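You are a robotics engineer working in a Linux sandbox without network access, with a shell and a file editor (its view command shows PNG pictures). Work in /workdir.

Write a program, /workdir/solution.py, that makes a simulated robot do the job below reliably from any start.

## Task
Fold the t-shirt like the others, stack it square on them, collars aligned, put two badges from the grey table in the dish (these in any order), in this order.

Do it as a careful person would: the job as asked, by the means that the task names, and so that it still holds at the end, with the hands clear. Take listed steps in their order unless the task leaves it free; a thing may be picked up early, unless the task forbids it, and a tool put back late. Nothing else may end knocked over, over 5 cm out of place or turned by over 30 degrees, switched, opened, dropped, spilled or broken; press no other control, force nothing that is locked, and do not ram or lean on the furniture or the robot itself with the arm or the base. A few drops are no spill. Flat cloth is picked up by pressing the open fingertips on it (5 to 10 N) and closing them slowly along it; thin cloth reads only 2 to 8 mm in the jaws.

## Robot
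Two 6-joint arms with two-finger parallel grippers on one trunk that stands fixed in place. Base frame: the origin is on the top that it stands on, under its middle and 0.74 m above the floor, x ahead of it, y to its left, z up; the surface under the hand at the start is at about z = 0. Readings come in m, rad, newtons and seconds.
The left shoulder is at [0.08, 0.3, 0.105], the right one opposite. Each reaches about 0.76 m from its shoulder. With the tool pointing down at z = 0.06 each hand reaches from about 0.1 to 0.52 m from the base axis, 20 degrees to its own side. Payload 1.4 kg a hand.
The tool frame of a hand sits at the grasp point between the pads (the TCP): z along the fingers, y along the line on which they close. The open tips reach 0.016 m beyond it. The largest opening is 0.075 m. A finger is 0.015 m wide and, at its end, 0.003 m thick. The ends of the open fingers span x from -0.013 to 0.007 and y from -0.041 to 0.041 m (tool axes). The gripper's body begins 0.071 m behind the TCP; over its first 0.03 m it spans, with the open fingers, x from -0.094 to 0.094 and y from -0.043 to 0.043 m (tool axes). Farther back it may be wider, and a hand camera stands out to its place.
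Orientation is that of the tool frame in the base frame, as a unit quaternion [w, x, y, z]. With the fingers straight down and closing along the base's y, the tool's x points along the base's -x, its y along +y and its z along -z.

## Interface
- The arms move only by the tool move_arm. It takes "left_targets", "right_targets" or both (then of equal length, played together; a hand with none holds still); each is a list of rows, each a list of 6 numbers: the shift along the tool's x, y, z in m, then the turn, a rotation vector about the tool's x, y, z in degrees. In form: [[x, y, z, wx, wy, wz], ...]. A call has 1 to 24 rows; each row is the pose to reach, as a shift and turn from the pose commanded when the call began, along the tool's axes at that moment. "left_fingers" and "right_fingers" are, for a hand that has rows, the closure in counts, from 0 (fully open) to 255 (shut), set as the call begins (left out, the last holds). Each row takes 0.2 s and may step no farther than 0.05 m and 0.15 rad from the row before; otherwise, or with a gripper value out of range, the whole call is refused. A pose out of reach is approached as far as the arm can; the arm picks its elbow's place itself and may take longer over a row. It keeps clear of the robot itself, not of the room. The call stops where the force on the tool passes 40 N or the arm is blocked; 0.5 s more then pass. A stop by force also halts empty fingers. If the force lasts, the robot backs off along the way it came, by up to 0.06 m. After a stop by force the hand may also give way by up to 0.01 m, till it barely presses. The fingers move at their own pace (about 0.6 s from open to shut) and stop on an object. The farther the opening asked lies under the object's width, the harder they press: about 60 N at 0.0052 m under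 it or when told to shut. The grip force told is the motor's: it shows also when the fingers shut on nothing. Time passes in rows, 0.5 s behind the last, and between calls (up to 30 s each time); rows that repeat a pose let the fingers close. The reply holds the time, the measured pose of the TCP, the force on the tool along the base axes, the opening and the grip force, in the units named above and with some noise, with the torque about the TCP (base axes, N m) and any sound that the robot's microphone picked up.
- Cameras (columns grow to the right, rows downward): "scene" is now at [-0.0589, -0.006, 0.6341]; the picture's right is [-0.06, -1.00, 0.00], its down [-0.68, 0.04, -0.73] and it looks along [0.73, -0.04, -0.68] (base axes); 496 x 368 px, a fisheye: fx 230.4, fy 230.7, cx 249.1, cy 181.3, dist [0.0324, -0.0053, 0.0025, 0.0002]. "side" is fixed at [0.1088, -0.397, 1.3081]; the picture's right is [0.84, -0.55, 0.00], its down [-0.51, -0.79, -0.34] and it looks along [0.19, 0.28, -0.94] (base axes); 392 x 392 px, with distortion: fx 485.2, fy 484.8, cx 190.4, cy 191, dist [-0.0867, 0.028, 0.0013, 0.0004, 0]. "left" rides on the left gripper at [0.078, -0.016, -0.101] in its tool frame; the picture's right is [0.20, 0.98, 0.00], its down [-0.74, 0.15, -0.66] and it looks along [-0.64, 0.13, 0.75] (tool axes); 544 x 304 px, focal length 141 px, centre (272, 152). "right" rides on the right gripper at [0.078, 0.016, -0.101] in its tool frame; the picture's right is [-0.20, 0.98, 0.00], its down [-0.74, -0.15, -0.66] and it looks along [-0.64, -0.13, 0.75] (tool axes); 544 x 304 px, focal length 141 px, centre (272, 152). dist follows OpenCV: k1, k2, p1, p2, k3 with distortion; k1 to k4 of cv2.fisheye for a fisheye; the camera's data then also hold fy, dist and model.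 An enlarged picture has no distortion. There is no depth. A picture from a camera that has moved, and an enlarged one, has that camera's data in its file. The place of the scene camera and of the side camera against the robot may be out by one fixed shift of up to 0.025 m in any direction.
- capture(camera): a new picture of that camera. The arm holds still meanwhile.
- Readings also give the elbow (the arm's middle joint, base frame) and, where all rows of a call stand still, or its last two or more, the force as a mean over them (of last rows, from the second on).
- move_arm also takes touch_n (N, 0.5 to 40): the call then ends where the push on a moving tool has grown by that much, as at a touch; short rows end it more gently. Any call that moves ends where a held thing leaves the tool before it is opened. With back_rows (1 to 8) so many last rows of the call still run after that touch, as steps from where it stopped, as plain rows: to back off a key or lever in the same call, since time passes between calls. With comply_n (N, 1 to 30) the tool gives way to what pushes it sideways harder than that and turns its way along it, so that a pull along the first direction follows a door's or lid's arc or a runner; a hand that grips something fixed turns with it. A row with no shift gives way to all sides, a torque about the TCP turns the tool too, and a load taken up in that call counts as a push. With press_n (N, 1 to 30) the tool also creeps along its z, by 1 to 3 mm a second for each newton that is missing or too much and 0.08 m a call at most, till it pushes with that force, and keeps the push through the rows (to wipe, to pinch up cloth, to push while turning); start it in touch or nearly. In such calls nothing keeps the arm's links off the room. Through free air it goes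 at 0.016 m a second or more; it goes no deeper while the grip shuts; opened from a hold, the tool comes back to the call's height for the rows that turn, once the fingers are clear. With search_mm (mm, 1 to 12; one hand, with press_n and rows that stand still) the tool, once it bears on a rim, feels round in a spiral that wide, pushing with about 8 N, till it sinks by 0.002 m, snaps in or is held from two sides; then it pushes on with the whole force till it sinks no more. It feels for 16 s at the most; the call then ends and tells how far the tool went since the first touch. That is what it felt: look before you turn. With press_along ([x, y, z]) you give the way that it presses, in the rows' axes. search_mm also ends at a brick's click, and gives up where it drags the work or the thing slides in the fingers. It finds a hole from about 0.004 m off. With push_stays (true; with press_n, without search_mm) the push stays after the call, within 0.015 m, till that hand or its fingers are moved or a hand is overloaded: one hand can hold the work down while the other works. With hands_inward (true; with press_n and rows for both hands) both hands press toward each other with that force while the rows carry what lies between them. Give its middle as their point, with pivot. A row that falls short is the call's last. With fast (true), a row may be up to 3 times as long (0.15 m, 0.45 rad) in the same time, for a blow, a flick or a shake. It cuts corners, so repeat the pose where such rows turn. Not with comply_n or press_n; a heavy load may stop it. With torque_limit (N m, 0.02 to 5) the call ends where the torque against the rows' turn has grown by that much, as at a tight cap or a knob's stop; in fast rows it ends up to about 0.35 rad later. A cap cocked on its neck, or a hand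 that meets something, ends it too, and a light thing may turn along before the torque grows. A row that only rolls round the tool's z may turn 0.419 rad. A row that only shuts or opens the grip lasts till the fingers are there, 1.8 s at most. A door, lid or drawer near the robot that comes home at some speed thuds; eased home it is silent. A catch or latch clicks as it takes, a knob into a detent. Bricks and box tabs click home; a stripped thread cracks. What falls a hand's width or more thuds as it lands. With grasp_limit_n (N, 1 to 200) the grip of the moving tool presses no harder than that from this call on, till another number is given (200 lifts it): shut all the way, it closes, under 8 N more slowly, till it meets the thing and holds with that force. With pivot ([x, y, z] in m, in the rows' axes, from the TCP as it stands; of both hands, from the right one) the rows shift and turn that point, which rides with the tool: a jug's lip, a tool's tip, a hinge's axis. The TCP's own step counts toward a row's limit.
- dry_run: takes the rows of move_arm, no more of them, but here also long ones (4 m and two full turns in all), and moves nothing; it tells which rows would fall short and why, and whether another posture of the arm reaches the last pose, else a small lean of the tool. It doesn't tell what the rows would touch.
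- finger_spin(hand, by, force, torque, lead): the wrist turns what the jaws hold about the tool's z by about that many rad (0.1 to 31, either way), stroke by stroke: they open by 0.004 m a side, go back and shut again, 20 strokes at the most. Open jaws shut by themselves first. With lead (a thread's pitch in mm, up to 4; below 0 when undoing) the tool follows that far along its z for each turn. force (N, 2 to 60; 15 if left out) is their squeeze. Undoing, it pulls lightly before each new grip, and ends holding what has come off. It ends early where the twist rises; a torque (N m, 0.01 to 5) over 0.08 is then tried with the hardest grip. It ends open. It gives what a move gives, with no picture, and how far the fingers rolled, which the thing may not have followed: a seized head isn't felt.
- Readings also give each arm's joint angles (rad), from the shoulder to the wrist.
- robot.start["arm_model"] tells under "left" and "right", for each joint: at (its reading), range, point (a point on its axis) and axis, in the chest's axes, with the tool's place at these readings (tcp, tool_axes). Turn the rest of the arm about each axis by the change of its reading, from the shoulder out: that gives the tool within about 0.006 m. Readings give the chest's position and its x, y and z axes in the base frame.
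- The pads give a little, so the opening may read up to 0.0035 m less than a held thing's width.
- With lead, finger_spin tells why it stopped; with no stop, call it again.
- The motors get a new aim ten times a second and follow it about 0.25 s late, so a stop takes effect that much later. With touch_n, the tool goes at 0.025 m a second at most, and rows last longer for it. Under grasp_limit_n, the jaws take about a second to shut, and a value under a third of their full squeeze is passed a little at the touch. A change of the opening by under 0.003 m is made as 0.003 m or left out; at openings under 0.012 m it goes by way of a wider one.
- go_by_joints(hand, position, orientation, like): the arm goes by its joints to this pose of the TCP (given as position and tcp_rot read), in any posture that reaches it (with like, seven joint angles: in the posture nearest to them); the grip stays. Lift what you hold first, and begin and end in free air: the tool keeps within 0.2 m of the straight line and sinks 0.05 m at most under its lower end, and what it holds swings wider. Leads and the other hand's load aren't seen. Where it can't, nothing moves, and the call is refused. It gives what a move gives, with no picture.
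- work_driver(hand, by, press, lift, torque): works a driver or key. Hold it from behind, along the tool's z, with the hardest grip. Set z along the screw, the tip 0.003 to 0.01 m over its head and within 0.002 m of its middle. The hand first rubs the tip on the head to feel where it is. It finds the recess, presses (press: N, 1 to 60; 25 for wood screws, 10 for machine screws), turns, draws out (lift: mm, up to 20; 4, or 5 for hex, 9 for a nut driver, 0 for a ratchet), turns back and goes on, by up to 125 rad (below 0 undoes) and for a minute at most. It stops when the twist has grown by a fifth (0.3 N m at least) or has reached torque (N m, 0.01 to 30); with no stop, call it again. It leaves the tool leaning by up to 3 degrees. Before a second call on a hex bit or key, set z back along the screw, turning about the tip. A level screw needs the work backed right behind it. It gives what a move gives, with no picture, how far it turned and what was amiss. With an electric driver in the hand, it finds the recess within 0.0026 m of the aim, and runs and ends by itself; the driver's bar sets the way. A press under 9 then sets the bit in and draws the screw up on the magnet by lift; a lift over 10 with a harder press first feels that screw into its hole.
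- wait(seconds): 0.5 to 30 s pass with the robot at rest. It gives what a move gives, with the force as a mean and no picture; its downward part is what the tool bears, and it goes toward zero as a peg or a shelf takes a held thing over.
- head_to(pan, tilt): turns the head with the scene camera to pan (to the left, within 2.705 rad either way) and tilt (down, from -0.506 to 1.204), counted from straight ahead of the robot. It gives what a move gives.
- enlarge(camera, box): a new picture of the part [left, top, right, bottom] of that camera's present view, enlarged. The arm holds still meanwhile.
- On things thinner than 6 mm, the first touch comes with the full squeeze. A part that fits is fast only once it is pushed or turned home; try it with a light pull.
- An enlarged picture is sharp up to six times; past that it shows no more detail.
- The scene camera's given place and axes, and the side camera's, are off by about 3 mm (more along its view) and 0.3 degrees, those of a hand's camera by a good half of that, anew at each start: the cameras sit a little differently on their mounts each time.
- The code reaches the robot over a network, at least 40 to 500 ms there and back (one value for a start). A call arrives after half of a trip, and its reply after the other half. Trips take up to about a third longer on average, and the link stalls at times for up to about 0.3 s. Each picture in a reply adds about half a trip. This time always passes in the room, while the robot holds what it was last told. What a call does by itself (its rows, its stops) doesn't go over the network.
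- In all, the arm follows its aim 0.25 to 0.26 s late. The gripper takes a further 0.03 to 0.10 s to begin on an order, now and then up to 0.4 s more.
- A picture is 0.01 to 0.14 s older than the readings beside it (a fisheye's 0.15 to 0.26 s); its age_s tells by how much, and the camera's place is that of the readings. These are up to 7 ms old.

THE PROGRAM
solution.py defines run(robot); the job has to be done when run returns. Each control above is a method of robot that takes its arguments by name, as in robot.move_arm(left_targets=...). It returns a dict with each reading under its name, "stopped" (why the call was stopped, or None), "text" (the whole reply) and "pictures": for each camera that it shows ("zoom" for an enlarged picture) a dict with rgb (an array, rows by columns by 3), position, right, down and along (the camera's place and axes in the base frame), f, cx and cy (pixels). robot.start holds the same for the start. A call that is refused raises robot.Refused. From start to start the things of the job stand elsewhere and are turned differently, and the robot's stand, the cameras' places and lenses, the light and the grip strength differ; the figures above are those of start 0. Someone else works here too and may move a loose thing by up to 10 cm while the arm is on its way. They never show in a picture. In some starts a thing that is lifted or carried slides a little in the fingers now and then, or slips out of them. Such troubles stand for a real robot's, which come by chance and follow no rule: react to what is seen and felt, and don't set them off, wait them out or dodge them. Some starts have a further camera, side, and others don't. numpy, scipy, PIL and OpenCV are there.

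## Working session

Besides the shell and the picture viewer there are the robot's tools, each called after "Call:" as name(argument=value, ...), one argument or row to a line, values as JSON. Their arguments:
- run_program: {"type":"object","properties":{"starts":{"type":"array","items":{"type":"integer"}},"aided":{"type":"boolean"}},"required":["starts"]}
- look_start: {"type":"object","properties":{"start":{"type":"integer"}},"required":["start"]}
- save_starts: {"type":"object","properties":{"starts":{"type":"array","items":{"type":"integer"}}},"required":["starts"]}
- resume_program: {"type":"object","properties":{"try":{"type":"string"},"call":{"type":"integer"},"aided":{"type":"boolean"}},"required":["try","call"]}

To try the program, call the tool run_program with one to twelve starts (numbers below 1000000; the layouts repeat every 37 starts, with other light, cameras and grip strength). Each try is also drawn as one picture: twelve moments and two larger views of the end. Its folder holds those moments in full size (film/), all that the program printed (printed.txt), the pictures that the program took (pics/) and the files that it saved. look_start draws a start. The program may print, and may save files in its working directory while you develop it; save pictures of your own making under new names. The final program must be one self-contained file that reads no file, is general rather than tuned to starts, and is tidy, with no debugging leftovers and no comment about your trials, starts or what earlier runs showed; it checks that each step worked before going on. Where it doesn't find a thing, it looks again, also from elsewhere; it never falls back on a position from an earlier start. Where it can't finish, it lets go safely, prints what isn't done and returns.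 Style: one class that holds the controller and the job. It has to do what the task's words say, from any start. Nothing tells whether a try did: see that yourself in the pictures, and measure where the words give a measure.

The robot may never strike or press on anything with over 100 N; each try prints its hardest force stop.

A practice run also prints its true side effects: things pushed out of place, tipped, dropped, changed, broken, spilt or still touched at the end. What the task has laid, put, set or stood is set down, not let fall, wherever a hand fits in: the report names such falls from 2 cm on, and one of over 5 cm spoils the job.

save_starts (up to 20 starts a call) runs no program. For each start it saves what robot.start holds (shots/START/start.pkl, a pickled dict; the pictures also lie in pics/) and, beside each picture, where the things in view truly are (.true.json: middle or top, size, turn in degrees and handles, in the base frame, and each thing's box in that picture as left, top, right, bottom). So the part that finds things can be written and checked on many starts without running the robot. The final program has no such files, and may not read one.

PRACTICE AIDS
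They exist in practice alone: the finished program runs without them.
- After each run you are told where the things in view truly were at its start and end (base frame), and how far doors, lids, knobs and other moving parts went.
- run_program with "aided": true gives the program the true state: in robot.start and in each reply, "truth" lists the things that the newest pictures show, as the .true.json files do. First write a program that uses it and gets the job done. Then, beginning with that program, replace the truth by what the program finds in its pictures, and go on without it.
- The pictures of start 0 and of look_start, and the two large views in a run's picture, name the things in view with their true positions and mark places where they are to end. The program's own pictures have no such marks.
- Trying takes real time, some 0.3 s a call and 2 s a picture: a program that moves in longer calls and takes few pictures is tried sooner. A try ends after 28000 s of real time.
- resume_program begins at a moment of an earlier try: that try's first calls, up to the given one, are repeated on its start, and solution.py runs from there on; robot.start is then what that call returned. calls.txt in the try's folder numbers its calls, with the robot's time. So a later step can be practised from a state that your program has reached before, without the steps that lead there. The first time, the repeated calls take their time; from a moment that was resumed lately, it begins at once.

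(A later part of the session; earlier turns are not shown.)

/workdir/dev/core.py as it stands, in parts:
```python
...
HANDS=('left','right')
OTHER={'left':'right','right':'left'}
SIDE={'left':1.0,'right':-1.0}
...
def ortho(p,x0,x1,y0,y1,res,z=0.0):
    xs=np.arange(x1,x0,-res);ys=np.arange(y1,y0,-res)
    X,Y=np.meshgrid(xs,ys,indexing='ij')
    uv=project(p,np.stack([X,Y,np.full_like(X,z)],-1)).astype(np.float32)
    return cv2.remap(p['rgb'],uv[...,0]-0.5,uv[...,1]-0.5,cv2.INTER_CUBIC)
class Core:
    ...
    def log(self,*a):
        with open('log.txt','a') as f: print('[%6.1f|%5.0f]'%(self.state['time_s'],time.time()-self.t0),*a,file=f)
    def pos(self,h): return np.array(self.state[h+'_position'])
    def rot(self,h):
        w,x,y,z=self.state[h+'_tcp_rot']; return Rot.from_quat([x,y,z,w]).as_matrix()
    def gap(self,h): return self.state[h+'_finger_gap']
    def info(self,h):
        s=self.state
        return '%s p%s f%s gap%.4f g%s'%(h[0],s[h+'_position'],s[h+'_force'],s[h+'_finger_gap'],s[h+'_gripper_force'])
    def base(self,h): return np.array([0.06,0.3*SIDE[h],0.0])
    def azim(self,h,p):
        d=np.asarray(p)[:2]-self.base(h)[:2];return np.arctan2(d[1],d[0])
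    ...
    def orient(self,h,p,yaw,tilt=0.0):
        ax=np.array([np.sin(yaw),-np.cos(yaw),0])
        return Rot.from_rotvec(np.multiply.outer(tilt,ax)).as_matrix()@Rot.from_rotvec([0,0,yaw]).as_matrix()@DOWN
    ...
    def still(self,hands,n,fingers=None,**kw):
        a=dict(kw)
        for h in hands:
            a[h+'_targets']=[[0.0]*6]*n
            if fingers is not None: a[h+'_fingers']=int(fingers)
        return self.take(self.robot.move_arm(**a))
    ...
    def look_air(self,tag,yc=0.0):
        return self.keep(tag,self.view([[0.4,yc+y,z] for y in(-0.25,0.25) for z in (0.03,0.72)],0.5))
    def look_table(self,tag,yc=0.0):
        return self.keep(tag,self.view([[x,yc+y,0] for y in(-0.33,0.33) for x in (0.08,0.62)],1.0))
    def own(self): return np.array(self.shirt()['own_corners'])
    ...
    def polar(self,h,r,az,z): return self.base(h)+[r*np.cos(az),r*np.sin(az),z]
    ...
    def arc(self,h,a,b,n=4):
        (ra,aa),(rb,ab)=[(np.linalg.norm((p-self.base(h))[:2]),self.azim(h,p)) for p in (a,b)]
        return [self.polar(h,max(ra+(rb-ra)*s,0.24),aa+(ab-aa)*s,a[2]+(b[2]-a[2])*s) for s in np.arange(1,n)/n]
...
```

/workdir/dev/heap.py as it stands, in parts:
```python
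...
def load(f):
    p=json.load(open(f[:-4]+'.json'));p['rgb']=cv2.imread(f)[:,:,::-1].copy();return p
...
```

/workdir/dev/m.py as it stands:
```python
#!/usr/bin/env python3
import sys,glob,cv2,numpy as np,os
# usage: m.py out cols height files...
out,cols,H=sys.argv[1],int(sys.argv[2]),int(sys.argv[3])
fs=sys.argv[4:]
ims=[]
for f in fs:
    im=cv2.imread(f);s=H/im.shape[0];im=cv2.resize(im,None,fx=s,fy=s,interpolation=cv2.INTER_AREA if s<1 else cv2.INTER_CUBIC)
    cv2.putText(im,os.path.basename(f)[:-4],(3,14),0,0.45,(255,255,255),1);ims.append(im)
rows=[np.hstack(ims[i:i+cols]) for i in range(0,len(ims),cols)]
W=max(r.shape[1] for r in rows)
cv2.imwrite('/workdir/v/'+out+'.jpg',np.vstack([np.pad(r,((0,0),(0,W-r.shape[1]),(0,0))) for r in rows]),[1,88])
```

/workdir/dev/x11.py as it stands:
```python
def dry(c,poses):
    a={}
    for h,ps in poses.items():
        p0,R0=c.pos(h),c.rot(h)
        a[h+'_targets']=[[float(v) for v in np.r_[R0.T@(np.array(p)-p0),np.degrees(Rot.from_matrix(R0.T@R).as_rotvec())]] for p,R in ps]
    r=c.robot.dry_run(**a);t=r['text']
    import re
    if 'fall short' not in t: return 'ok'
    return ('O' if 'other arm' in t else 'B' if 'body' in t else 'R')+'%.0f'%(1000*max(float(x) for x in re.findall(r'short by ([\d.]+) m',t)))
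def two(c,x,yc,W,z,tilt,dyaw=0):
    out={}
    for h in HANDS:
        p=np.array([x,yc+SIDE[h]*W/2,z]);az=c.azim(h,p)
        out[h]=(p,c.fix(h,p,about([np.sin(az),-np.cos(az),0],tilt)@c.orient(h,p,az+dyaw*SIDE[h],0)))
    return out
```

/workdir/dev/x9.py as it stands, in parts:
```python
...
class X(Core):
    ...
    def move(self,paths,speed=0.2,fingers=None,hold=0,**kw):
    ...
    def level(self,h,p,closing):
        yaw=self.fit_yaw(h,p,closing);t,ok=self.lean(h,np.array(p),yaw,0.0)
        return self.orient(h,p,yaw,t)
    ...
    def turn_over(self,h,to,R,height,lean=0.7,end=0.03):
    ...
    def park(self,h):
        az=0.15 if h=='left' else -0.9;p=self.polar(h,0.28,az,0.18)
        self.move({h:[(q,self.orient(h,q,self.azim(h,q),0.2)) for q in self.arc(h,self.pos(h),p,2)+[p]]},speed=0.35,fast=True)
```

View /workdir/v/a.jpg

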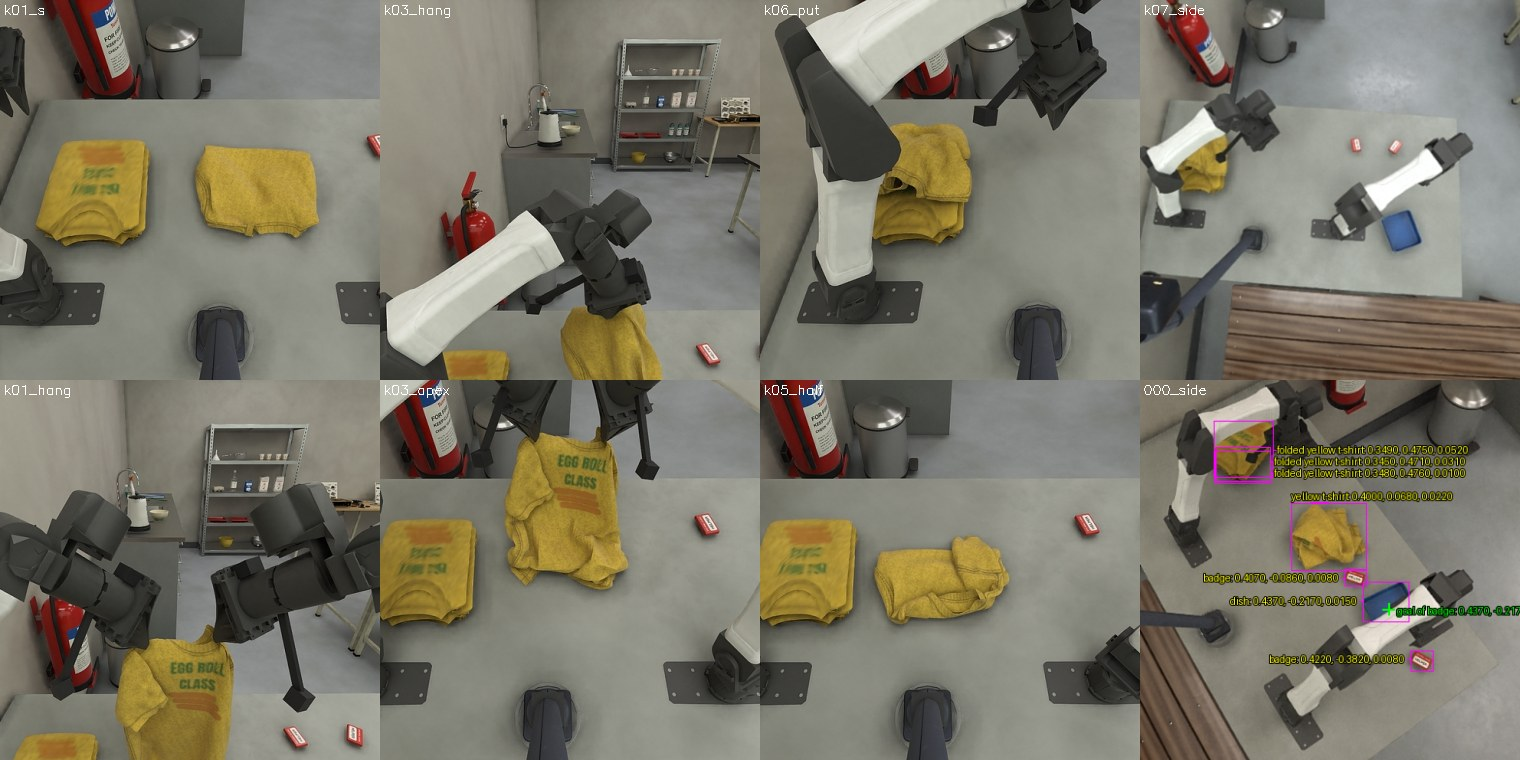

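```bash
cd /workdir; for d in runs/008_start* runs/009* runs/01[0-6]*; do echo $d $(cd $d; ls k*.png | tr '\n' ' '); done; python3 - <<'E'
import json,numpy as np
for s in range(37):
    T={}
    for c in ('scene','side','left','right'):
        try: d=json.load(open(f'shots/{s}/pics/000_{c}.true.json'))
        except: continue
        for t in d['things']:
            T[(t['name'],tuple(t.get('centre',t.get('top'))))]=t
    P=[t for t in T.values() if t['name'].startswith('folded')];P.sort(key=lambda t:-t['centre'][2])
    H=[t for t in T.values() if t['name']=='yellow t-shirt']
    D=[t for t in T.values() if t['name']=='dish'];B=[t for t in T.values() if t['name']=='badge']
    f=lambda t:'(%.2f,%.2f)'%tuple(t['centre'][:2])
    print(s,'P',f(P[0]) if P else None,P[0]['yaw'] if P else '','H',f(H[0]) if H else None,'D',f(D[0]) if D else None,'B',*[f(b) for b in B])
E
```

```text
runs/008_start12 k01_start.png k02_hang1.png k03_pre_left.png k04_level.png k05_hang2.png k06_pre_right.png k07_level.png k08_hang3.png k09_side.png k10_pre_left.png k11_hem.png k12_laid.png k13_free.png k14_side.png
runs/008_start20 k01_start.png k02_hang1.png k03_pre_left.png k04_level.png k05_hang2.png k06_pre_right.png k07_diag.png k08_laid.png k09_side.png k10_free.png
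runs/008_start33 k01_start.png k02_hang1.png k03_pre_left.png k04_level.png k05_hang2.png k06_pre_right.png k07_level.png k08_hang3.png k09_side.png k10_pre_left.png k11_hem.png k12_laid.png k13_free.png k14_side.png
runs/008_start34 k01_start.png k02_hang1.png k03_pre_left.png k04_level.png k05_hang2.png k06_pre_right.png k07_level.png k08_hang3.png k09_side.png k10_pre_left.png k11_hem.png k12_laid.png k13_free.png k14_side.png
runs/008_start6 k01_start.png k02_hang1.png k03_pre_left.png k04_level.png k05_hang2.png k06_pre_right.png k07_diag.png k08_laid.png k09_side.png k10_free.png
runs/008_start9 k01_start.png k02_hang1.png k03_pre_left.png k04_level.png k05_hang2.png k06_pre_right.png k07_level.png k08_hang3.png k09_side.png k10_pre_left.png k11_hem.png k12_laid.png k13_free.png k14_side.png
runs/009_start34 k01_ss.png k02_laid.png k03_free.png k04_side.png k05_L.png k06_R.png
runs/010_start34 k01_s.png k02_L.png k03_R.png
runs/011_start34 k01_s.png k02_R.png k03_side.png k04_laid.png k05_free.png k06_side.png k07_L.png k08_R.png k09_side.png k10_laid.png k11_free.png k12_side.png
runs/012_start34 k01_s.png k02_hem.png k03_laid.png k04_free.png k05_side.png
runs/013_start34 k01_sh.png k02_laid.png k03_free.png
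runs/014_start34 k01_rs.png
runs/015_start34 k01_o.png k02_o.png k03_o.png k04_o.png k05_o.png k06_half.png
runs/016_start34 k01_up.png k02_side.png k03_half.png
0 P (0.35,0.47) 111.0 H (0.40,0.07) D (0.44,-0.22) B (0.41,-0.09) (0.42,-0.38)
1 P (0.29,0.65) 63.0 H (0.33,0.21) D (0.24,-0.05) B (0.22,-0.21) (0.35,-0.26)
2 P (0.38,0.15) 79.0 H (0.42,-0.14) D (0.01,-0.53) B (0.21,-0.57) (0.54,-0.42)
3 P (0.28,0.43) 101.0 H (0.45,0.05) D (0.28,-0.21) B (0.46,-0.17) (0.16,-0.01)
4 P (0.37,0.51) 120.0 H (0.37,0.20) D (0.32,-0.10) B (0.48,-0.27) (0.52,-0.12)
5 P (0.35,0.63) 113.0 H (0.39,0.24) D (0.46,-0.06) B (0.27,-0.22) (0.41,-0.28)
6 P (0.32,0.26) 114.0 H (0.26,-0.04) D (0.14,-0.52) B (0.42,-0.61) (0.42,-0.30)
7 P (0.34,0.52) 113.0 H (0.35,0.28) D (0.40,-0.05) B (0.09,-0.15) (0.30,-0.26)
8 P (0.37,0.60) 107.0 H (0.32,0.22) D (0.26,-0.24) B (0.50,-0.31) (0.45,0.04)
9 P (0.40,0.27) 58.0 H (0.40,-0.10) D (0.04,-0.48) B (0.15,-0.68) (0.43,-0.45)
10 P (0.34,0.58) 109.0 H (0.31,0.16) D (0.42,-0.10) B (0.23,-0.10) (0.40,-0.24)
11 P (0.34,0.42) 105.0 H (0.32,0.07) D (0.23,-0.36) B (0.39,-0.29) (0.13,-0.13)
12 P (0.31,0.26) 106.0 H (0.30,-0.12) D (0.08,-0.56) B (0.53,-0.24) (0.44,-0.65)
13 P (0.38,0.61) 92.0 H (0.33,0.25) D (0.33,0.03) B (0.49,-0.14) (0.46,0.06)
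14 P (0.26,0.53) 98.0 H (0.38,0.21) D (0.40,-0.03) B (0.49,-0.15) (0.11,-0.12)
15 P (0.38,0.42) 65.0 H (0.41,0.17) D (0.25,-0.23) B (0.54,-0.20) (0.50,-0.10)
16 P (0.34,0.49) 106.0 H (0.35,0.16) D (0.34,-0.11) B (0.21,-0.15) (0.42,0.04)
17 P (0.30,0.60) 122.0 H (0.35,0.21) D (0.38,-0.14) B (0.24,0.02) (0.46,0.00)
18 P (0.29,0.32) 69.0 H (0.34,0.06) D (0.20,-0.16) B (0.39,-0.36) (0.23,-0.31)
19 P (0.33,0.22) 72.0 H (0.34,-0.05) D (0.12,-0.56) B (0.41,-0.31) (0.25,-0.22)
20 P (0.29,0.21) 90.0 H (0.29,-0.14) D (0.10,-0.55) B (0.28,-0.53) (0.46,-0.30)
21 P (0.17,-0.56) -71.0 H (0.23,-0.19) D (0.43,0.17) B (0.11,0.07) (0.28,0.27)
22 P (0.23,0.61) 63.0 H (0.27,0.25) D (0.23,0.01) B (0.40,-0.32) (0.22,-0.17)
23 P (0.33,0.51) 83.0 H (0.36,0.12) D (0.21,-0.24) B (0.41,-0.22) (0.42,-0.03)
24 P (0.34,0.58) 115.0 H (0.36,0.19) D (0.38,-0.07) B (0.30,-0.25) (0.22,-0.14)
25 P (0.27,-0.36) -78.0 H (0.21,-0.19) D (0.53,0.22) B (0.34,0.25) (0.11,0.08)
26 P (0.26,-0.57) -78.0 H (0.23,-0.25) D (0.48,0.26) B (0.15,0.15) (0.15,0.06)
27 P (0.28,0.16) 122.0 H (0.38,-0.08) D (0.09,-0.51) B (0.47,-0.35) (0.49,-0.51)
28 P (0.34,0.49) 84.0 H (0.36,0.22) D (0.48,-0.17) B (0.49,-0.04) (0.24,0.09)
29 P (0.28,0.27) 61.0 H (0.39,0.01) D (0.20,-0.46) B (0.46,-0.30) (0.38,-0.19)
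30 P (0.35,0.62) 60.0 H (0.26,0.24) D (0.26,-0.28) B (0.17,-0.01) (0.13,-0.13)
31 P (0.33,0.40) 118.0 H (0.35,0.14) D (0.24,-0.10) B (0.46,-0.35) (0.17,-0.22)
32 P (0.40,0.45) 66.0 H (0.30,0.20) D (0.25,-0.27) B (0.10,-0.02) (0.53,-0.25)
33 P (0.30,0.25) 116.0 H (0.40,-0.08) D (0.01,-0.51) B (0.44,-0.52) (0.22,-0.37)
34 P (0.26,0.23) 90.0 H (0.31,-0.19) D (0.07,-0.53) B (0.40,-0.50) (0.39,-0.35)
35 P (0.29,0.47) 100.0 H (0.28,0.18) D (0.32,-0.07) B (0.25,-0.23) (0.47,-0.17)
36 P (0.29,0.48) 66.0 H (0.34,0.09) D None B (0.26,-0.33) (0.17,-0.42)
```

```bash
cd /workdir; R=runs; python3 dev/m.py a 6 300 $R/008_start12/k0{2,5,8}*.png $R/008_start12/k1{1,3}*.png $R/008_start20/k10*.png $R/008_start33/k0{2,5,8}*.png $R/008_start33/k1{1,3}*.png $R/008_start6/k10*.png $R/008_start34/k0{2,5,8}*.png $R/008_start34/k1{1,3}*.png $R/009_start34/k03*.png $R/008_start9/k0{2,5,8}*.png $R/008_start9/k1{1,3}*.png $R/012_start34/k04*.png; for s in 12 33 34 9 6 20; do grep -h lowest $R/008_start$s/log.txt; grep -h ' L ' $R/008_start$s/log.txt; tail -1 $R/008_start$s/log.txt; done
```

```text
[  16.4|   77] lowest 3 0.349 dists [0.289 0.18  0.204 0.349]
[  34.7|  208] lowest 1 0.414 dists [0.271 0.414 0.301 0.027]
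[  54.1|  331] lowest 3 0.436 dists [0.244 0.03  0.262 0.436]
[  61.3|  369] L 0.22671482086533298
[  78.6|  480] side own [[0.255, 0.064, 0.006], [0.132, -0.152, 0.002], [0.439, -0.088, 0.004], [0.248, 0.138, 0.001]] neck [0.37, 0.159, 0.002] open 0.52
[  16.0|   82] lowest 3 0.332 dists [0.256 0.139 0.166 0.332]
[  32.8|  206] lowest 1 0.427 dists [0.278 0.427 0.361 0.02 ]
[  48.9|  315] lowest 3 0.386 dists [0.161 0.026 0.285 0.386]
[  56.0|  362] L 0.14953056543730445
[  72.5|  529] side own [[0.191, 0.091, 0.041], [0.17, -0.098, 0.002], [0.271, 0.048, 0.016], [0.226, 0.166, 0.076]] neck [0.201, 0.157, 0.019] open 0.2
[  14.5|   83] lowest 3 0.315 dists [0.191 0.105 0.165 0.315]
[  33.1|  224] lowest 1 0.415 dists [0.259 0.415 0.389 0.018]
[  47.5|  331] lowest 0 0.334 dists [0.334 0.215 0.03  0.274]
[  53.4|  371] L 0.317157768310978
[  69.4|  478] side own [[0.131, 0.145, 0.002], [0.363, 0.062, 0.004], [0.141, -0.167, 0.016], [0.351, 0.056, 0.001]] neck [0.224, -0.107, 0.002] open 0.27
[  15.6|   90] lowest 3 0.312 dists [0.194 0.107 0.16  0.312]
[  35.6|  242] lowest 1 0.416 dists [0.258 0.416 0.382 0.023]
[  54.0|  386] lowest 3 0.248 dists [0.177 0.018 0.022 0.248]
[  61.6|  441] L 0.1633062766705555
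[  78.4|  559] side own [[0.152, 0.136, 0.01], [0.109, -0.131, 0.008], [0.145, -0.124, 0.033], [0.102, 0.15, 0.017]] neck [0.27, 0.079, 0.011] open 0.26
[  16.4|   86] lowest 3 0.316 dists [0.182 0.096 0.141 0.316]
[  34.4|  228] lowest 1 0.367 dists [0.236 0.367 0.253 0.019]
[  58.1|  392] free own [[0.442, -0.068, 0.002], [0.261, -0.149, 0.007], [0.412, -0.138, 0.001], [0.253, 0.167, 0.081]] neck [0.352, 0.108, 0.001] open 0.33
[  16.4|  123] lowest 3 0.309 dists [0.176 0.096 0.157 0.309]
[  35.1|  266] lowest 1 0.432 dists [0.266 0.432 0.399 0.024]
[  62.6|  461] free own [[0.446, -0.047, 0.002], [0.243, -0.22, 0.012], [0.263, -0.206, 0.025], [0.263, 0.204, 0.063]] neck [0.256, -0.027, 0.013] open 0.35
```

View /workdir/v/a.jpg

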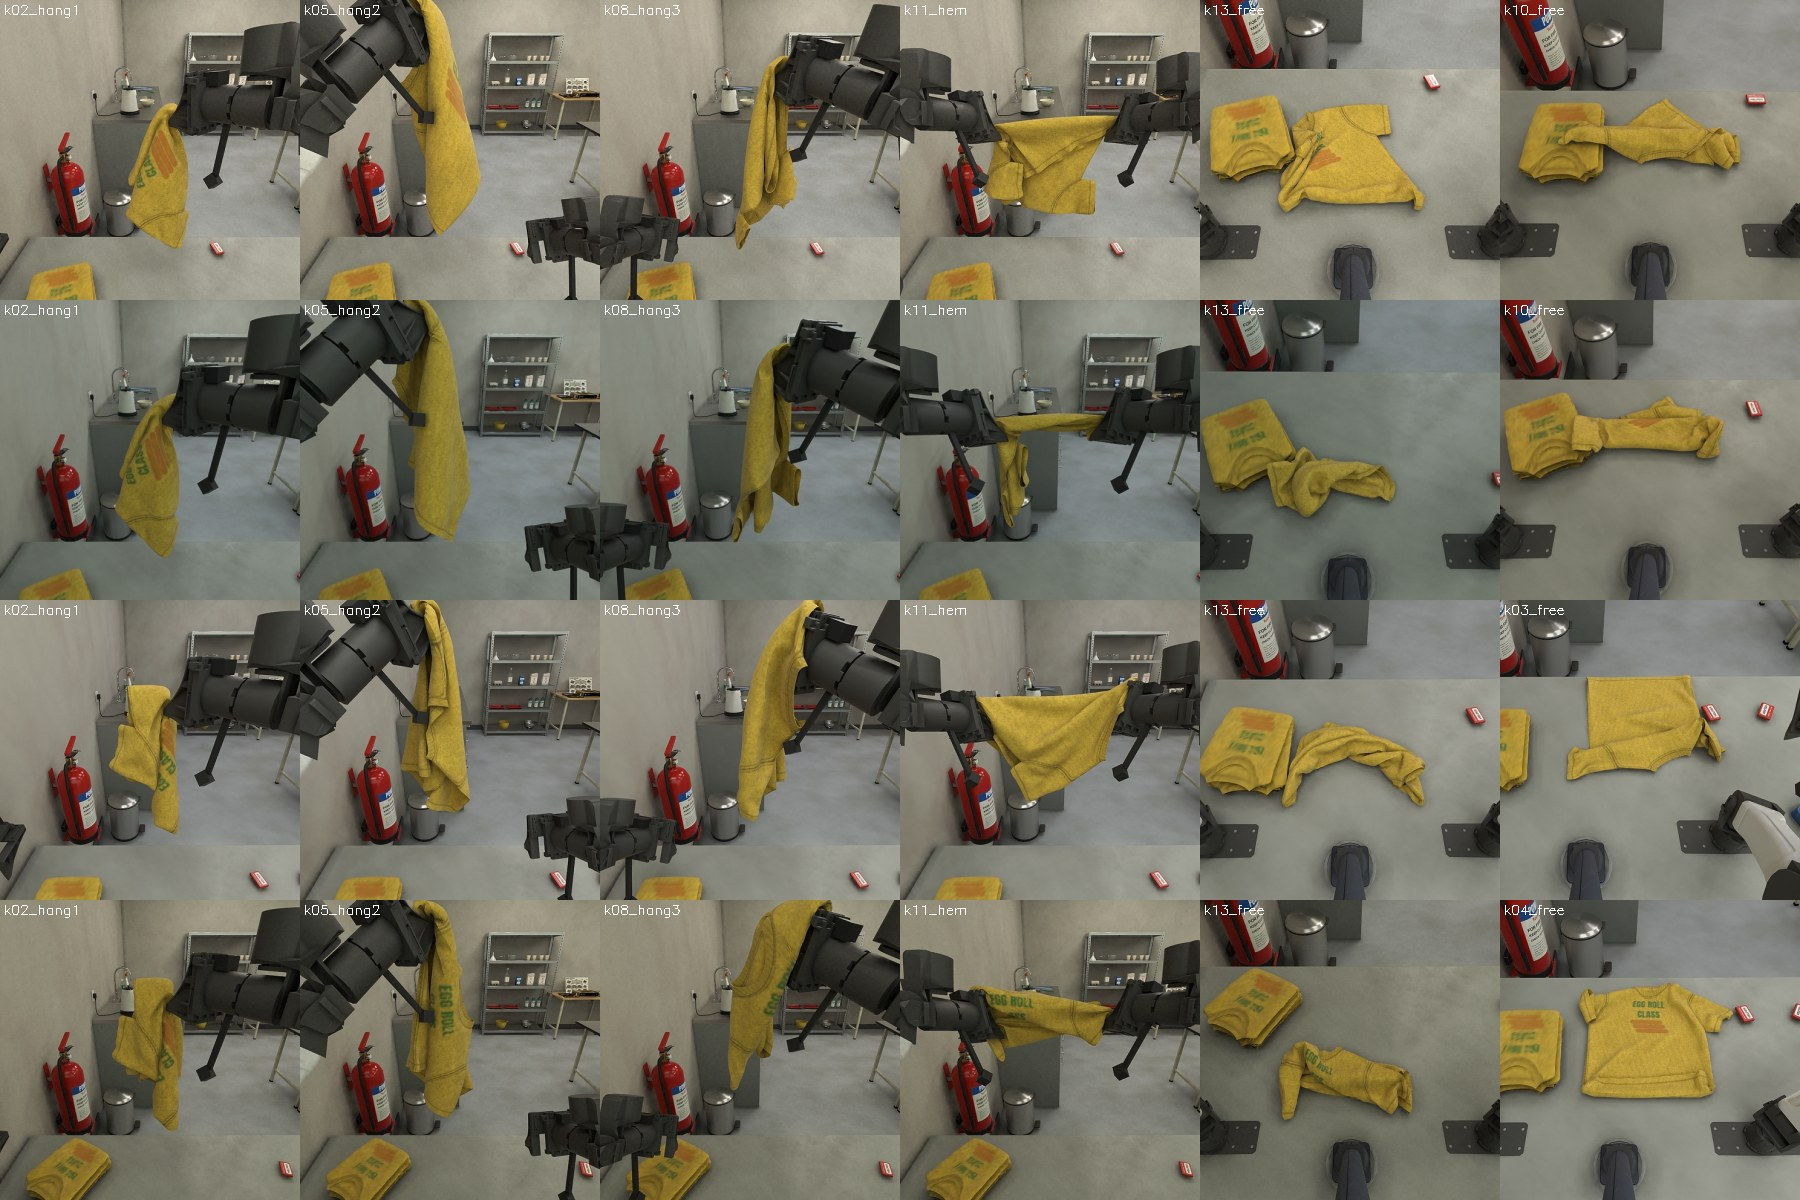

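```bash
cd /workdir; R=runs; python3 dev/m.py a 5 360 $R/008_start20/k07*.png $R/008_start6/k07*.png $R/008_start12/k07*.png $R/008_start33/k07*.png $R/008_start9/k07*.png $R/008_start34/k07*.png $R/009_start34/k01*.png $R/009_start34/k02*.png $R/012_start34/k02*.png $R/013_start34/k01*.png; for s in 20 6 12 33 9 34; do grep -hE 'diag|level' $R/008_start$s/log.txt | tail -1; done; cat $R/009_start34/log.txt; cat dev/e4.py
```

```text
[  49.2|  367] diag own [[0.483, -0.039, 0.248], [0.461, -0.195, 0.386], [0.457, -0.19, 0.423], [0.464, 0.19, 0.409]] neck [0.413, -0.035, 0.449] open 0.21
[  44.8|  301] diag own [[0.432, -0.071, 0.267], [0.409, -0.166, 0.386], [0.487, -0.147, 0.346], [0.44, 0.153, 0.408]] neck [0.483, 0.088, 0.434] open 0.15
[  48.3|  296] level own [[0.43, -0.065, 0.257], [0.414, -0.165, 0.434], [0.473, -0.11, 0.252], [0.427, 0.151, 0.433]] neck [0.453, 0.119, 0.363] open 0.23
[  43.4|  281] level own [[0.415, -0.104, 0.295], [0.429, -0.152, 0.426], [0.445, -0.104, 0.178], [0.417, 0.158, 0.433]] neck [0.433, 0.125, 0.296] open 0.23
[  48.1|  339] level own [[0.434, -0.059, 0.268], [0.418, -0.145, 0.426], [0.415, -0.15, 0.461], [0.429, 0.149, 0.433]] neck [0.433, -0.046, 0.518] open 0.19
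[  42.2|  293] level own [[0.437, 0.092, 0.196], [0.368, -0.14, 0.228], [0.39, -0.161, 0.454], [0.424, 0.148, 0.44]] neck [0.367, -0.054, 0.485] open 0.18
[  42.2|    0] 0.30702058562904216 l p[0.4242, 0.1509, 0.4553] f[-2.7, 0.3, -7.3] gap0.0041 g14.9 r p[0.4194, -0.1559, 0.4447] f[1.1, 1.6, -0.6] gap0.0023 g59.1
[  44.0|    7] l p[0.4492, 0.0355, 0.3994] f[3.9, -3.2, 5.3] gap0.0041 g14.8 r p[0.4489, -0.3121, 0.404] f[-2.6, 3.1, -5.5] gap0.0023 g58.8
[  44.0|   10] ss own [[0.469, -0.036, 0.139], [0.426, -0.331, 0.176], [0.422, -0.309, 0.419], [0.445, 0.03, 0.385]] neck [0.415, -0.173, 0.468] open 0.17
[  49.8|   35] laid own [[0.534, -0.006, 0.002], [0.535, -0.321, 0.013], [0.212, -0.311, 0.065], [0.19, 0.035, 0.028]] neck [0.243, -0.186, 0.085] open 0.67
[  54.3|   44] free own [[0.53, -0.005, 0.002], [0.535, -0.321, 0.013], [0.245, -0.33, 0.022], [0.192, 0.034, 0.008]] neck [0.247, -0.21, 0.002] open 0.68
[  54.3|   45] side own [[0.53, -0.005, 0.002], [0.535, -0.321, 0.013], [0.245, -0.33, 0.022], [0.192, 0.034, 0.008]] neck [0.247, -0.21, 0.002] open 0.68
[  61.0|   55] pressed l p[0.5105, -0.034, 0.0248] f[3.2, -2.2, 10.7] gap0.0350 g0.1 r p[0.5152, -0.2962, 0.0173] f[-2.8, -0.1, 5.7] gap0.0352 g0.1
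[  63.8|   70] pinched l p[0.5146, -0.0385, 0.0206] f[1.6, 0.0, 9.2] gap0.0000 g45.2 r p[0.5147, -0.296, 0.0175] f[-7.1, 0.3, 4.7] gap0.0022 g59.2
[  63.8|   72] L own [[0.534, -0.019, 0.002], [0.532, -0.306, 0.009], [0.245, -0.331, 0.022], [0.196, 0.035, 0.009]] neck [0.246, -0.211, 0.002] open 0.68
[  63.8|   73] R own [[0.534, -0.019, 0.002], [0.532, -0.306, 0.009], [0.245, -0.331, 0.022], [0.196, 0.035, 0.009]] neck [0.246, -0.211, 0.002] open 0.68
def run(robot):
    c=Core(robot);yc=-0.14
    L=np.linalg.norm(c.pos('left')-c.pos('right'));c.log(L,c.info('left'),c.info('right'))
    c.pair([(0.45,0.40)],yc,0.35,hold=1);c.log(c.info('left'),c.info('right'));c.look_air('ss',yc)
    c.pair([(0.50,0.33),(0.47,0.25),(0.30,0.08),(0.2,0.035)],yc,0.35);c.look_table('laid',yc)
    c.away();c.look_table('free',yc);c.keep('side',c.cap('side'))
    o=c.own();a,b=(o[0],o[1]) if o[0][1]>o[1][1] else (o[1],o[0])
    e=unit((a-b)[:2]);n=np.array([-e[1],e[0]]);n*=np.sign(n@(np.array(c.shirt()['neck'])-a)[:2])
    az=np.arctan2(e[1],e[0])
    c.pinch2({'left':(a[:2]-0.025*e+0.02*n,az),'right':(b[:2]+0.025*e+0.02*n,az)})
    c.keep('L',c.cap('left'));c.keep('R',c.cap('right'))
    c.held('left','right')
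    W=np.linalg.norm(c.pos('left')-c.pos('right'))
    c.pair([(0.42,0.12),(0.35,0.42)],yc,W,hold=2);c.log(W,c.info('left'),c.info('right'));c.look_air('hh',yc)
    c.pair([(0.52,0.39),(0.49,0.31),(0.25,0.08),(0.17,0.03)],yc,W);c.look_table('laid',yc)
    c.away();c.look_table('free',yc);c.keep('side',c.cap('side'))
```

View /workdir/v/a.jpg

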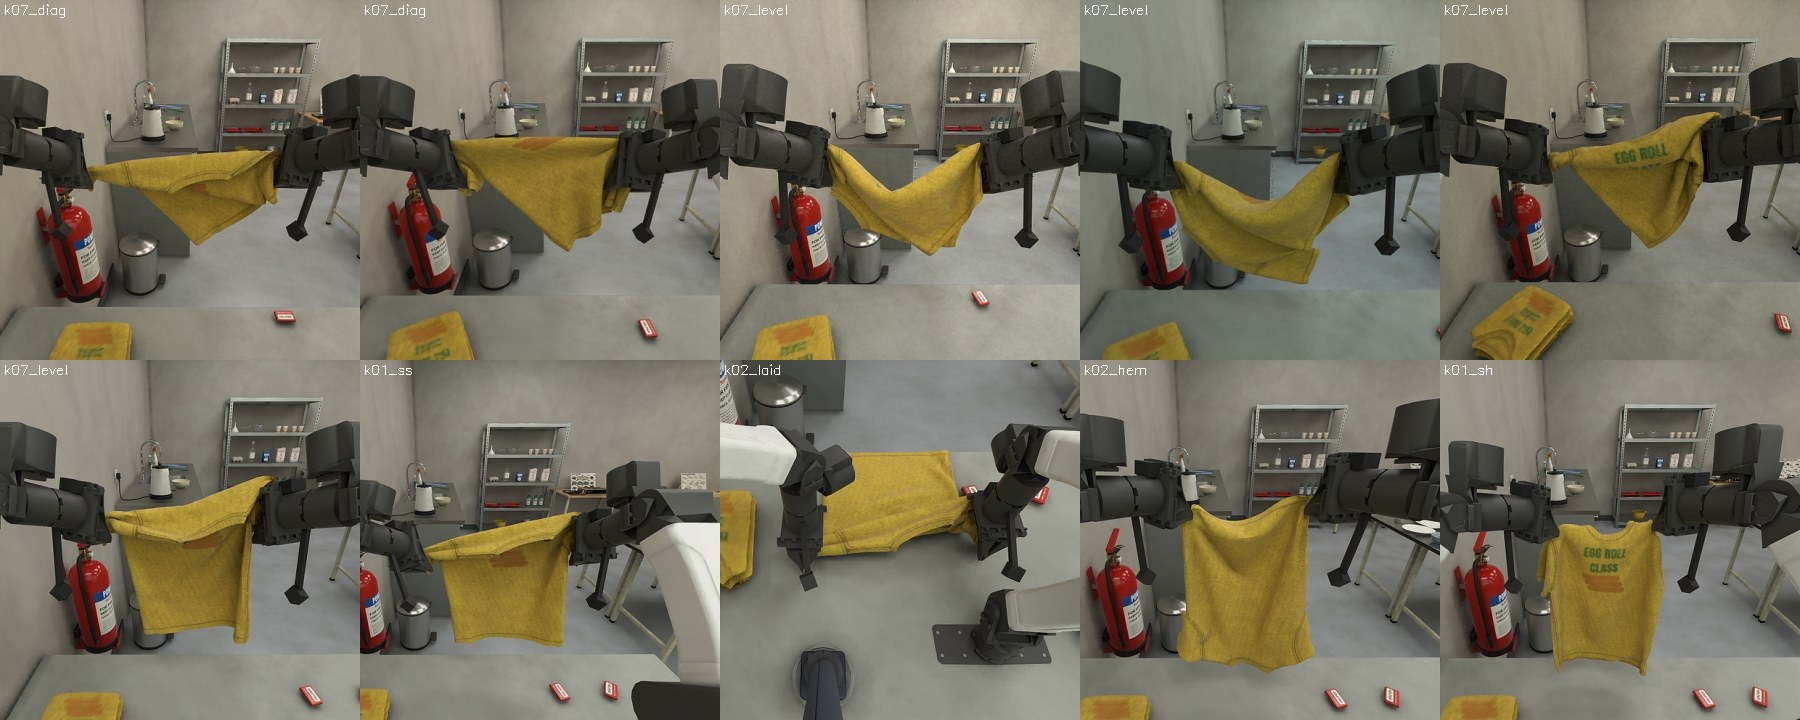

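```bash
cd /workdir; R=runs; python3 dev/m.py a 4 450 $R/012_start34/k03*.png $R/012_start34/k04*.png $R/013_start34/k02*.png $R/013_start34/k03*.png $R/015_start34/k01*.png $R/015_start34/k02*.png $R/015_start34/k03*.png $R/015_start34/k05*.png; cat dev/e7.py dev/e8.py; tail -3 $R/013_start34/calls.txt; cat $R/012_start34/log.txt | cut -c1-220; cat $R/013_start34/log.txt | cut -c1-220
```

```text
def job(c):
    yc=-0.07
    c.look_table('s',yc);o=c.own()
    l=o[0][:2]+[-0.024,-0.022];r=o[1][:2]+[-0.028,0.024]
    c.pinch2({'left':(l,c.azim('left',l)+np.pi/2),'right':(r,c.azim('right',r)+np.pi/2)},opening=0.035)
    c.held('left','right')
    W=np.linalg.norm(c.pos('left')-c.pos('right'))-0.01
    c.pair([(0.45,0.15),(0.42,0.52)],yc,W,hold=2);c.log(W,c.info('left'),c.info('right'));c.look_air('hem',yc)
    c.pair([(0.55,0.50),(0.52,0.40),(0.27,0.08),(0.17,0.035)],yc,W);c.look_table('laid',yc)
    c.away();c.look_table('free',yc);c.keep('side',c.cap('side'))
def run(robot):
    c=Core(robot)
    try: job(c)
    except StopIteration as e: c.log('gave up',e)
def dry(c,poses):
    a={}
    for h,(p,yaw,tilt) in poses.items():
        p0,R0=c.pos(h),c.rot(h);R=c.orient(h,p,yaw,tilt)
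        a[h+'_targets']=[[float(v) for v in np.r_[R0.T@(np.array(p)-p0),np.degrees(Rot.from_matrix(R0.T@R).as_rotvec())]]]
    try: r=c.robot.dry_run(**a)
    except c.robot.Refused as e: return 'REFUSED '+str(e)
    return r
def job(c):
    yc=-0.06
    c.travel({h:[([0.33,0.2*SIDE[h],0.15],c.azim(h,[0.33,0.2*SIDE[h]]),0)] for h in HANDS},speed=0.24)
    r=dry(c,{'right':([0.13,-0.2,0.03],c.azim('right',[0.13,-0.2]),0)});c.log(list(r),r['text'])
    r=dry(c,{h:([0.3,0.03*SIDE[h],0.03],0,0) for h in HANDS});c.log(list(r),r['text'])
    l=np.array([0.468,-0.09+0.112]);r=np.array([0.478,-0.09-0.105])
    c.pinch2({'left':(l,c.azim('left',l)+np.pi/2),'right':(r,c.azim('right',r)+np.pi/2)},opening=0.035,mode='still')
    c.held('left','right')
    W=np.linalg.norm(c.pos('left')-c.pos('right'))+0.01
    c.pair([(0.45,0.15),(0.45,0.48)],yc,W,hold=2);c.log(W,c.info('left'),c.info('right'));c.look_air('sh',yc)
    c.pair([(0.60,0.45),(0.59,0.37),(0.26,0.08),(0.14,0.03)],yc,W);c.look_table('laid',yc)
    c.away();c.look_table('free',yc)
def run(robot):
    c=Core(robot)
    try: job(c)
    except StopIteration as e: c.log('gave up',e)
68 115.7 s move_arm
69 116.5 s move_arm
70 116.5 s enlarge
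[  54.3|    2] s own [[0.53, -0.005, 0.002], [0.535, -0.321, 0.013], [0.245, -0.33, 0.022], [0.192, 0.034, 0.008]] neck [0.247, -0.21, 0.002] open 0.68
[  60.9|   11] pressed l p[0.5096, -0.0305, 0.0211] f[-7.7, 5.4, 6.2] gap0.0350 g0.2 r p[0.5091, -0.2964, 0.0177] f[6.1, -0.3, 8.3] gap0.0352 g0.0
[  66.6|   36] pinched l p[0.5123, -0.0372, 0.0212] f[3.6, -3.7, 9.9] gap0.0036 g20.2 r p[0.5087, -0.2955, 0.017] f[0.0, 0.5, 8.4] gap0.0024 g59.3
[  71.4|   54] 0.2483592266593163 l p[0.4212, 0.0406, 0.515] f[-1.1, 1.6, -3.3] gap0.0035 g19.5 r p[0.4188, -0.1914, 0.5108] f[1.6, 0.9, 3.3] gap0.0022 g58.5
[  72.8|   61] hem own [[0.438, 0.028, 0.508], [0.438, -0.199, 0.54], [0.45, -0.216, 0.183], [0.457, 0.076, 0.17]] neck [0.422, -0.108, 0.112] open 0.14
[  81.2|   96] laid own [[0.175, 0.059, 0.011], [0.207, -0.198, 0.016], [0.408, -0.315, 0.007], [0.457, 0.089, 0.04]] neck [0.501, -0.096, 0.004] open 0.76
[  90.8|  120] free own [[0.188, 0.063, 0.013], [0.208, -0.206, 0.017], [0.408, -0.315, 0.007], [0.457, 0.089, 0.04]] neck [0.501, -0.096, 0.004] open 0.76
[  90.8|  121] side own [[0.188, 0.063, 0.013], [0.208, -0.206, 0.017], [0.408, -0.315, 0.007], [0.457, 0.089, 0.04]] neck [0.501, -0.096, 0.004] open 0.76
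[  94.0|    2] ['stopped', 'text', 'right hand would fall short', 'truth', 'pictures'] right hand would fall short: row 1 (row 1: the arm would meet the robot's body; short by 0.057 m and 0.157 rad; no clear posture reac
[  94.0|    3] ['stopped', 'text', 'left hand would fall short', 'right hand would fall short', 'truth', 'pictures'] left hand would fall short: row 1 (row 1: the arm would meet the other arm; short by 0.072 m and 0.122 
right hand would fall short: row 1 (row 1: the arm would meet the other arm; short by 0.063 m and 0.105 rad; another posture of the arm reaches the last pose)
[  98.6|   15] pressed l p[0.4691, 0.0193, 0.0199] f[-4.9, 4.5, 3.9] gap0.0354 g0.0 r p[0.4779, -0.1959, 0.018] f[7.0, 1.7, 8.5] gap0.0352 g0.0
[ 100.4|   26] pinched l p[0.4695, 0.0171, 0.0205] f[3.9, -2.9, 8.1] gap0.0028 g59.1 r p[0.4774, -0.1943, 0.0179] f[-5.5, -1.2, 4.7] gap0.0022 g58.8
[ 105.0|   66] 0.22156353655580635 l p[0.4504, 0.0468, 0.47] f[3.5, -2.8, 4.6] gap0.0028 g59.0 r p[0.4476, -0.1679, 0.4702] f[-1.3, -0.7, -2.9] gap0.0022 g59.1
[ 106.3|   82] sh own [[0.423, 0.039, 0.089], [0.411, -0.185, 0.081], [0.501, -0.123, 0.353], [0.472, 0.092, 0.346]] neck [0.491, -0.071, 0.445] open 0.12
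[ 114.6|  168] laid own [[0.464, 0.075, 0.005], [0.507, -0.116, 0.002], [0.226, -0.255, 0.03], [0.226, 0.084, 0.023]] neck [0.164, -0.058, 0.018] open 0.71
[ 116.5|  181] free own [[0.464, 0.075, 0.005], [0.506, -0.116, 0.002], [0.214, -0.268, 0.021], [0.226, 0.09, 0.022]] neck [0.164, -0.051, 0.015] open 0.74
```

View /workdir/v/a.jpg

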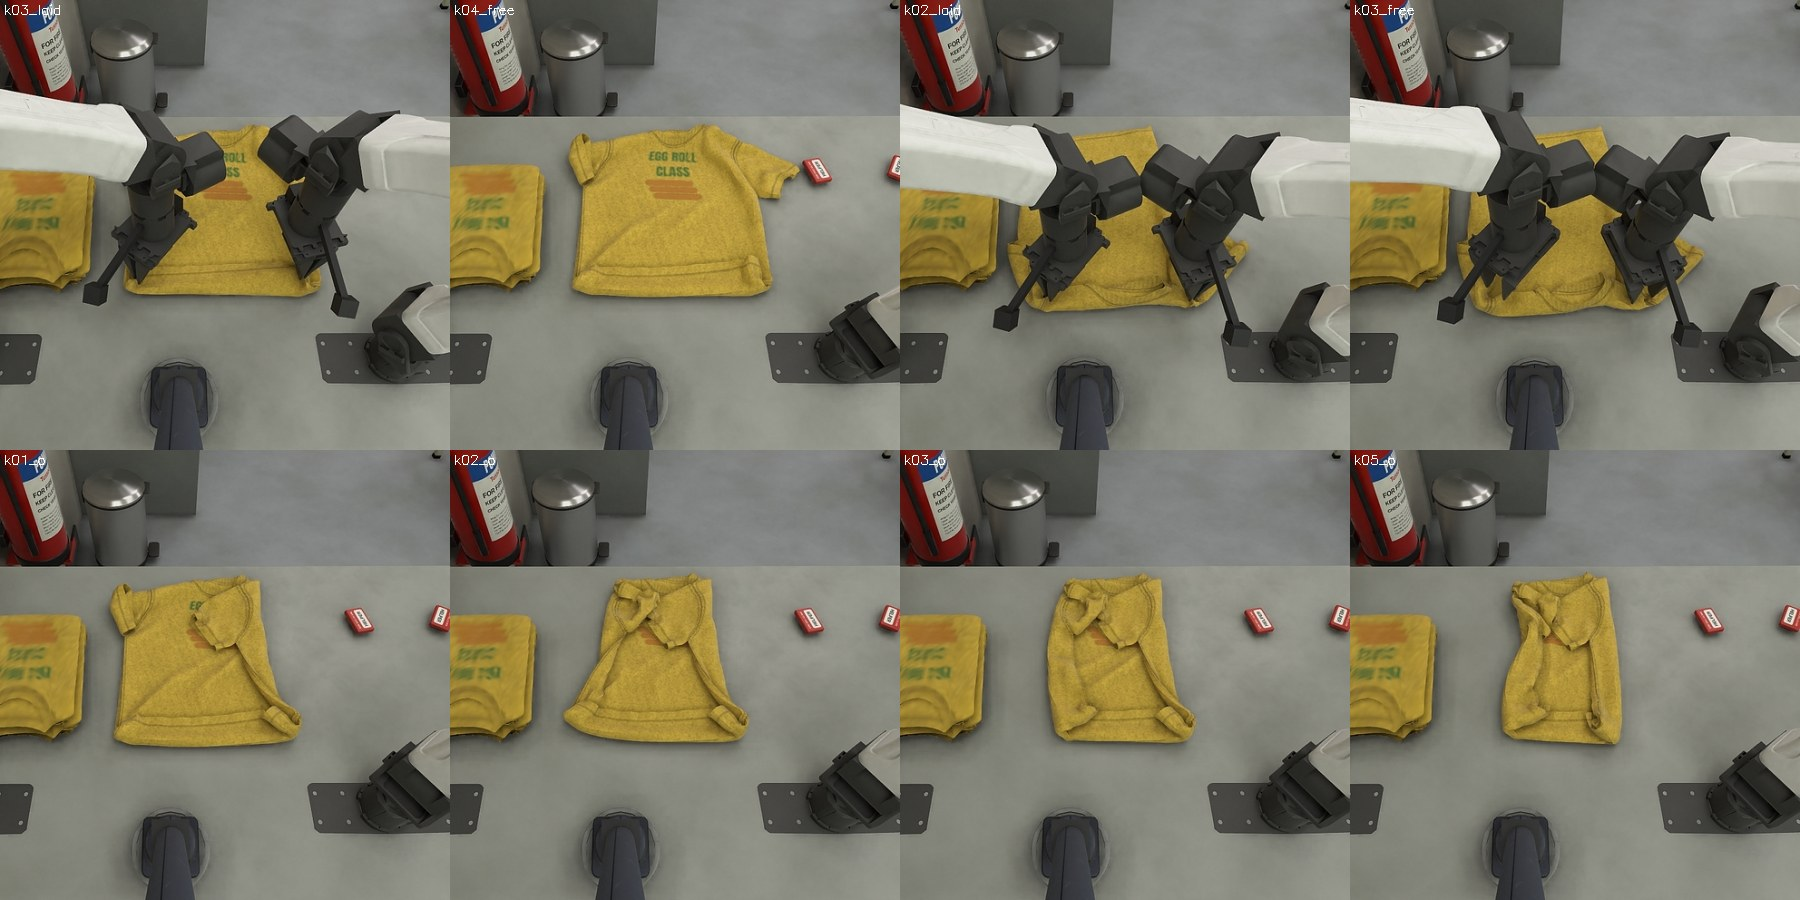

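```bash
cd /workdir; cat > dev/e15.py <<'E'
def outline(c,tag,yc=-0.06):
    p=dict(c.look_table(tag,yc));p['position']=np.array(p['position'])-[0.012,0.004,0]
    im=ortho(p,0.08,0.56,-0.36,0.132,0.002,0.006).astype(float)
    m=((im[...,0]+im[...,1])/2>1.6*im[...,2]+10)&(im[...,1]>0.55*im[...,0])
    m=cv2.morphologyEx(m.astype(np.uint8),cv2.MORPH_OPEN,np.ones((3,3)))
    n,lab,st,_=cv2.connectedComponentsWithStats(m);i,j=np.nonzero(lab==1+np.argmax(st[1:,4]))
    return np.c_[0.56-0.002*i,0.132-0.002*j]
def nip2(c,poses,opening=0.035,force=6):
    for k in range(3):
        c.move({h:[(p+[0,0,0.06],R)] for h,(p,R) in poses.items()},fingers={h:255*(1-opening/0.075) for h in poses},speed=0.3,fast=True)
        c.move({h:[(p,R)] for h,(p,R) in poses.items()},speed=0.15)
        c.still(list(poses),5,press_n=force);c.still(list(poses),1,fingers=255);c.log('nip',*[c.info(h) for h in poses])
        poses={h:v for h,v in poses.items() if c.gap(h)<0.0004}
        if not poses: return
        opening+=0.012
    raise StopIteration('nip')
def leg(c,pts,yc,W,speed=0.2,**kw):
    ps=[two(c,x,yc,W,z,t,d) for x,z,t,d in pts];return c.move({h:[p[h] for p in ps] for h in HANDS},speed=speed,**kw)
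def clear(c):
    c.move({h:[(c.pos(h)+[0,0.005*SIDE[h],0.1],c.rot(h))] for h in HANDS},speed=0.24)
    paths={}
    for h in HANDS:
        az=0.15 if h=='left' else -0.9;p=c.polar(h,0.28,az,0.18)
        paths[h]=[(q,c.orient(h,q,c.azim(h,q),0.2)) for q in c.arc(h,c.pos(h),p,4)+[p]]
    c.move(paths,speed=0.4,fast=True)
def job(c):
    yc=-0.055;Y=np.pi/2
    c.look_table('s',yc);o=c.own()
    pts={'left':np.r_[o[0][:2]+[-0.02,-0.016],0.024],'right':np.r_[o[1][:2]+[-0.022,0.018],0.024]}
    nip2(c,{h:(p,c.level(h,p,Y)) for h,p in pts.items()},0.04)
    W=np.linalg.norm(c.pos('left')-c.pos('right'))
    leg(c,[(0.45,0.15,0.2,0),(0.45,0.50,0.9,0)],yc,W,speed=0.24,hold=1);c.look_air('hem',yc)
    for x in np.arange(0.12,0.2,0.01):
        r=dry(c,{h:[v] for h,v in two(c,x,yc,W,0.03,0.4,0.6).items()});c.log(x,r)
        if r=='ok': break
    leg(c,[(0.59,0.47,0.9,0),(0.57,0.38,0.9,0),(0.30,0.11,0.5,0.2),(x+0.05,0.04,0.4,0.5),(x,0.03,0.4,0.6)],yc,W);c.look_table('laid',yc)
    c.still(HANDS,1,fingers=170);clear(c)
    for k in range(6):
        P=outline(c,'o')
        if k==0:
            B=P[(P[:,0]>P[:,0].min()+0.06)&(P[:,0]<P[:,0].min()+0.16)];yc=(B[:,1].max()+B[:,1].min())/2;c.log('yc',yc,np.ptp(B[:,1]),P[:,0].min(),P[:,0].max())
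        v=P[:,1]-yc;i=np.argmax(np.abs(v));ex=abs(v[i])-0.095;s=np.sign(v[i])
        c.log('sticks out',P[i],ex)
        if ex<0.022: break
        near=P[s*v>abs(v[i])-0.02];near=near[np.abs(near[:,0]-P[i,0])<0.05]
        q=np.array([max(near[:,0].mean(),P[:,0].min()+0.02),P[i,1]-s*0.017])
        h='left' if s>0 else 'right'
        if np.linalg.norm(q-c.base(h)[:2])<0.17: h=OTHER[h]
        p=np.r_[q,0.024];R=c.level(h,p,Y)
        c.move({h:[(a,c.orient(h,a,c.azim(h,a),0.2)) for a in c.arc(h,c.pos(h),p+[0,0,0.1],3)]},speed=0.4,fast=True)
        nip2(c,{h:(p,R)},0.045);d=max(2*(ex-0.017),0.06)
        c.turn_over(h,q-[0,s*d],R,d*0.4,lean=0.4);c.park(h)
def run(robot):
    c=X(robot)
    try: job(c)
    except StopIteration as e: c.log('gave up',e)
E
cat dev/core.py dev/x9.py dev/x11.py dev/e15.py > solution.py; tail -5 dev/x11.py
```

```text
    out={}
    for h in HANDS:
        p=np.array([x,yc+SIDE[h]*W/2,z]);az=c.azim(h,p)
        out[h]=(p,c.fix(h,p,about([np.sin(az),-np.cos(az),0],tilt)@c.orient(h,p,az+dyaw*SIDE[h],0)))
    return out
```

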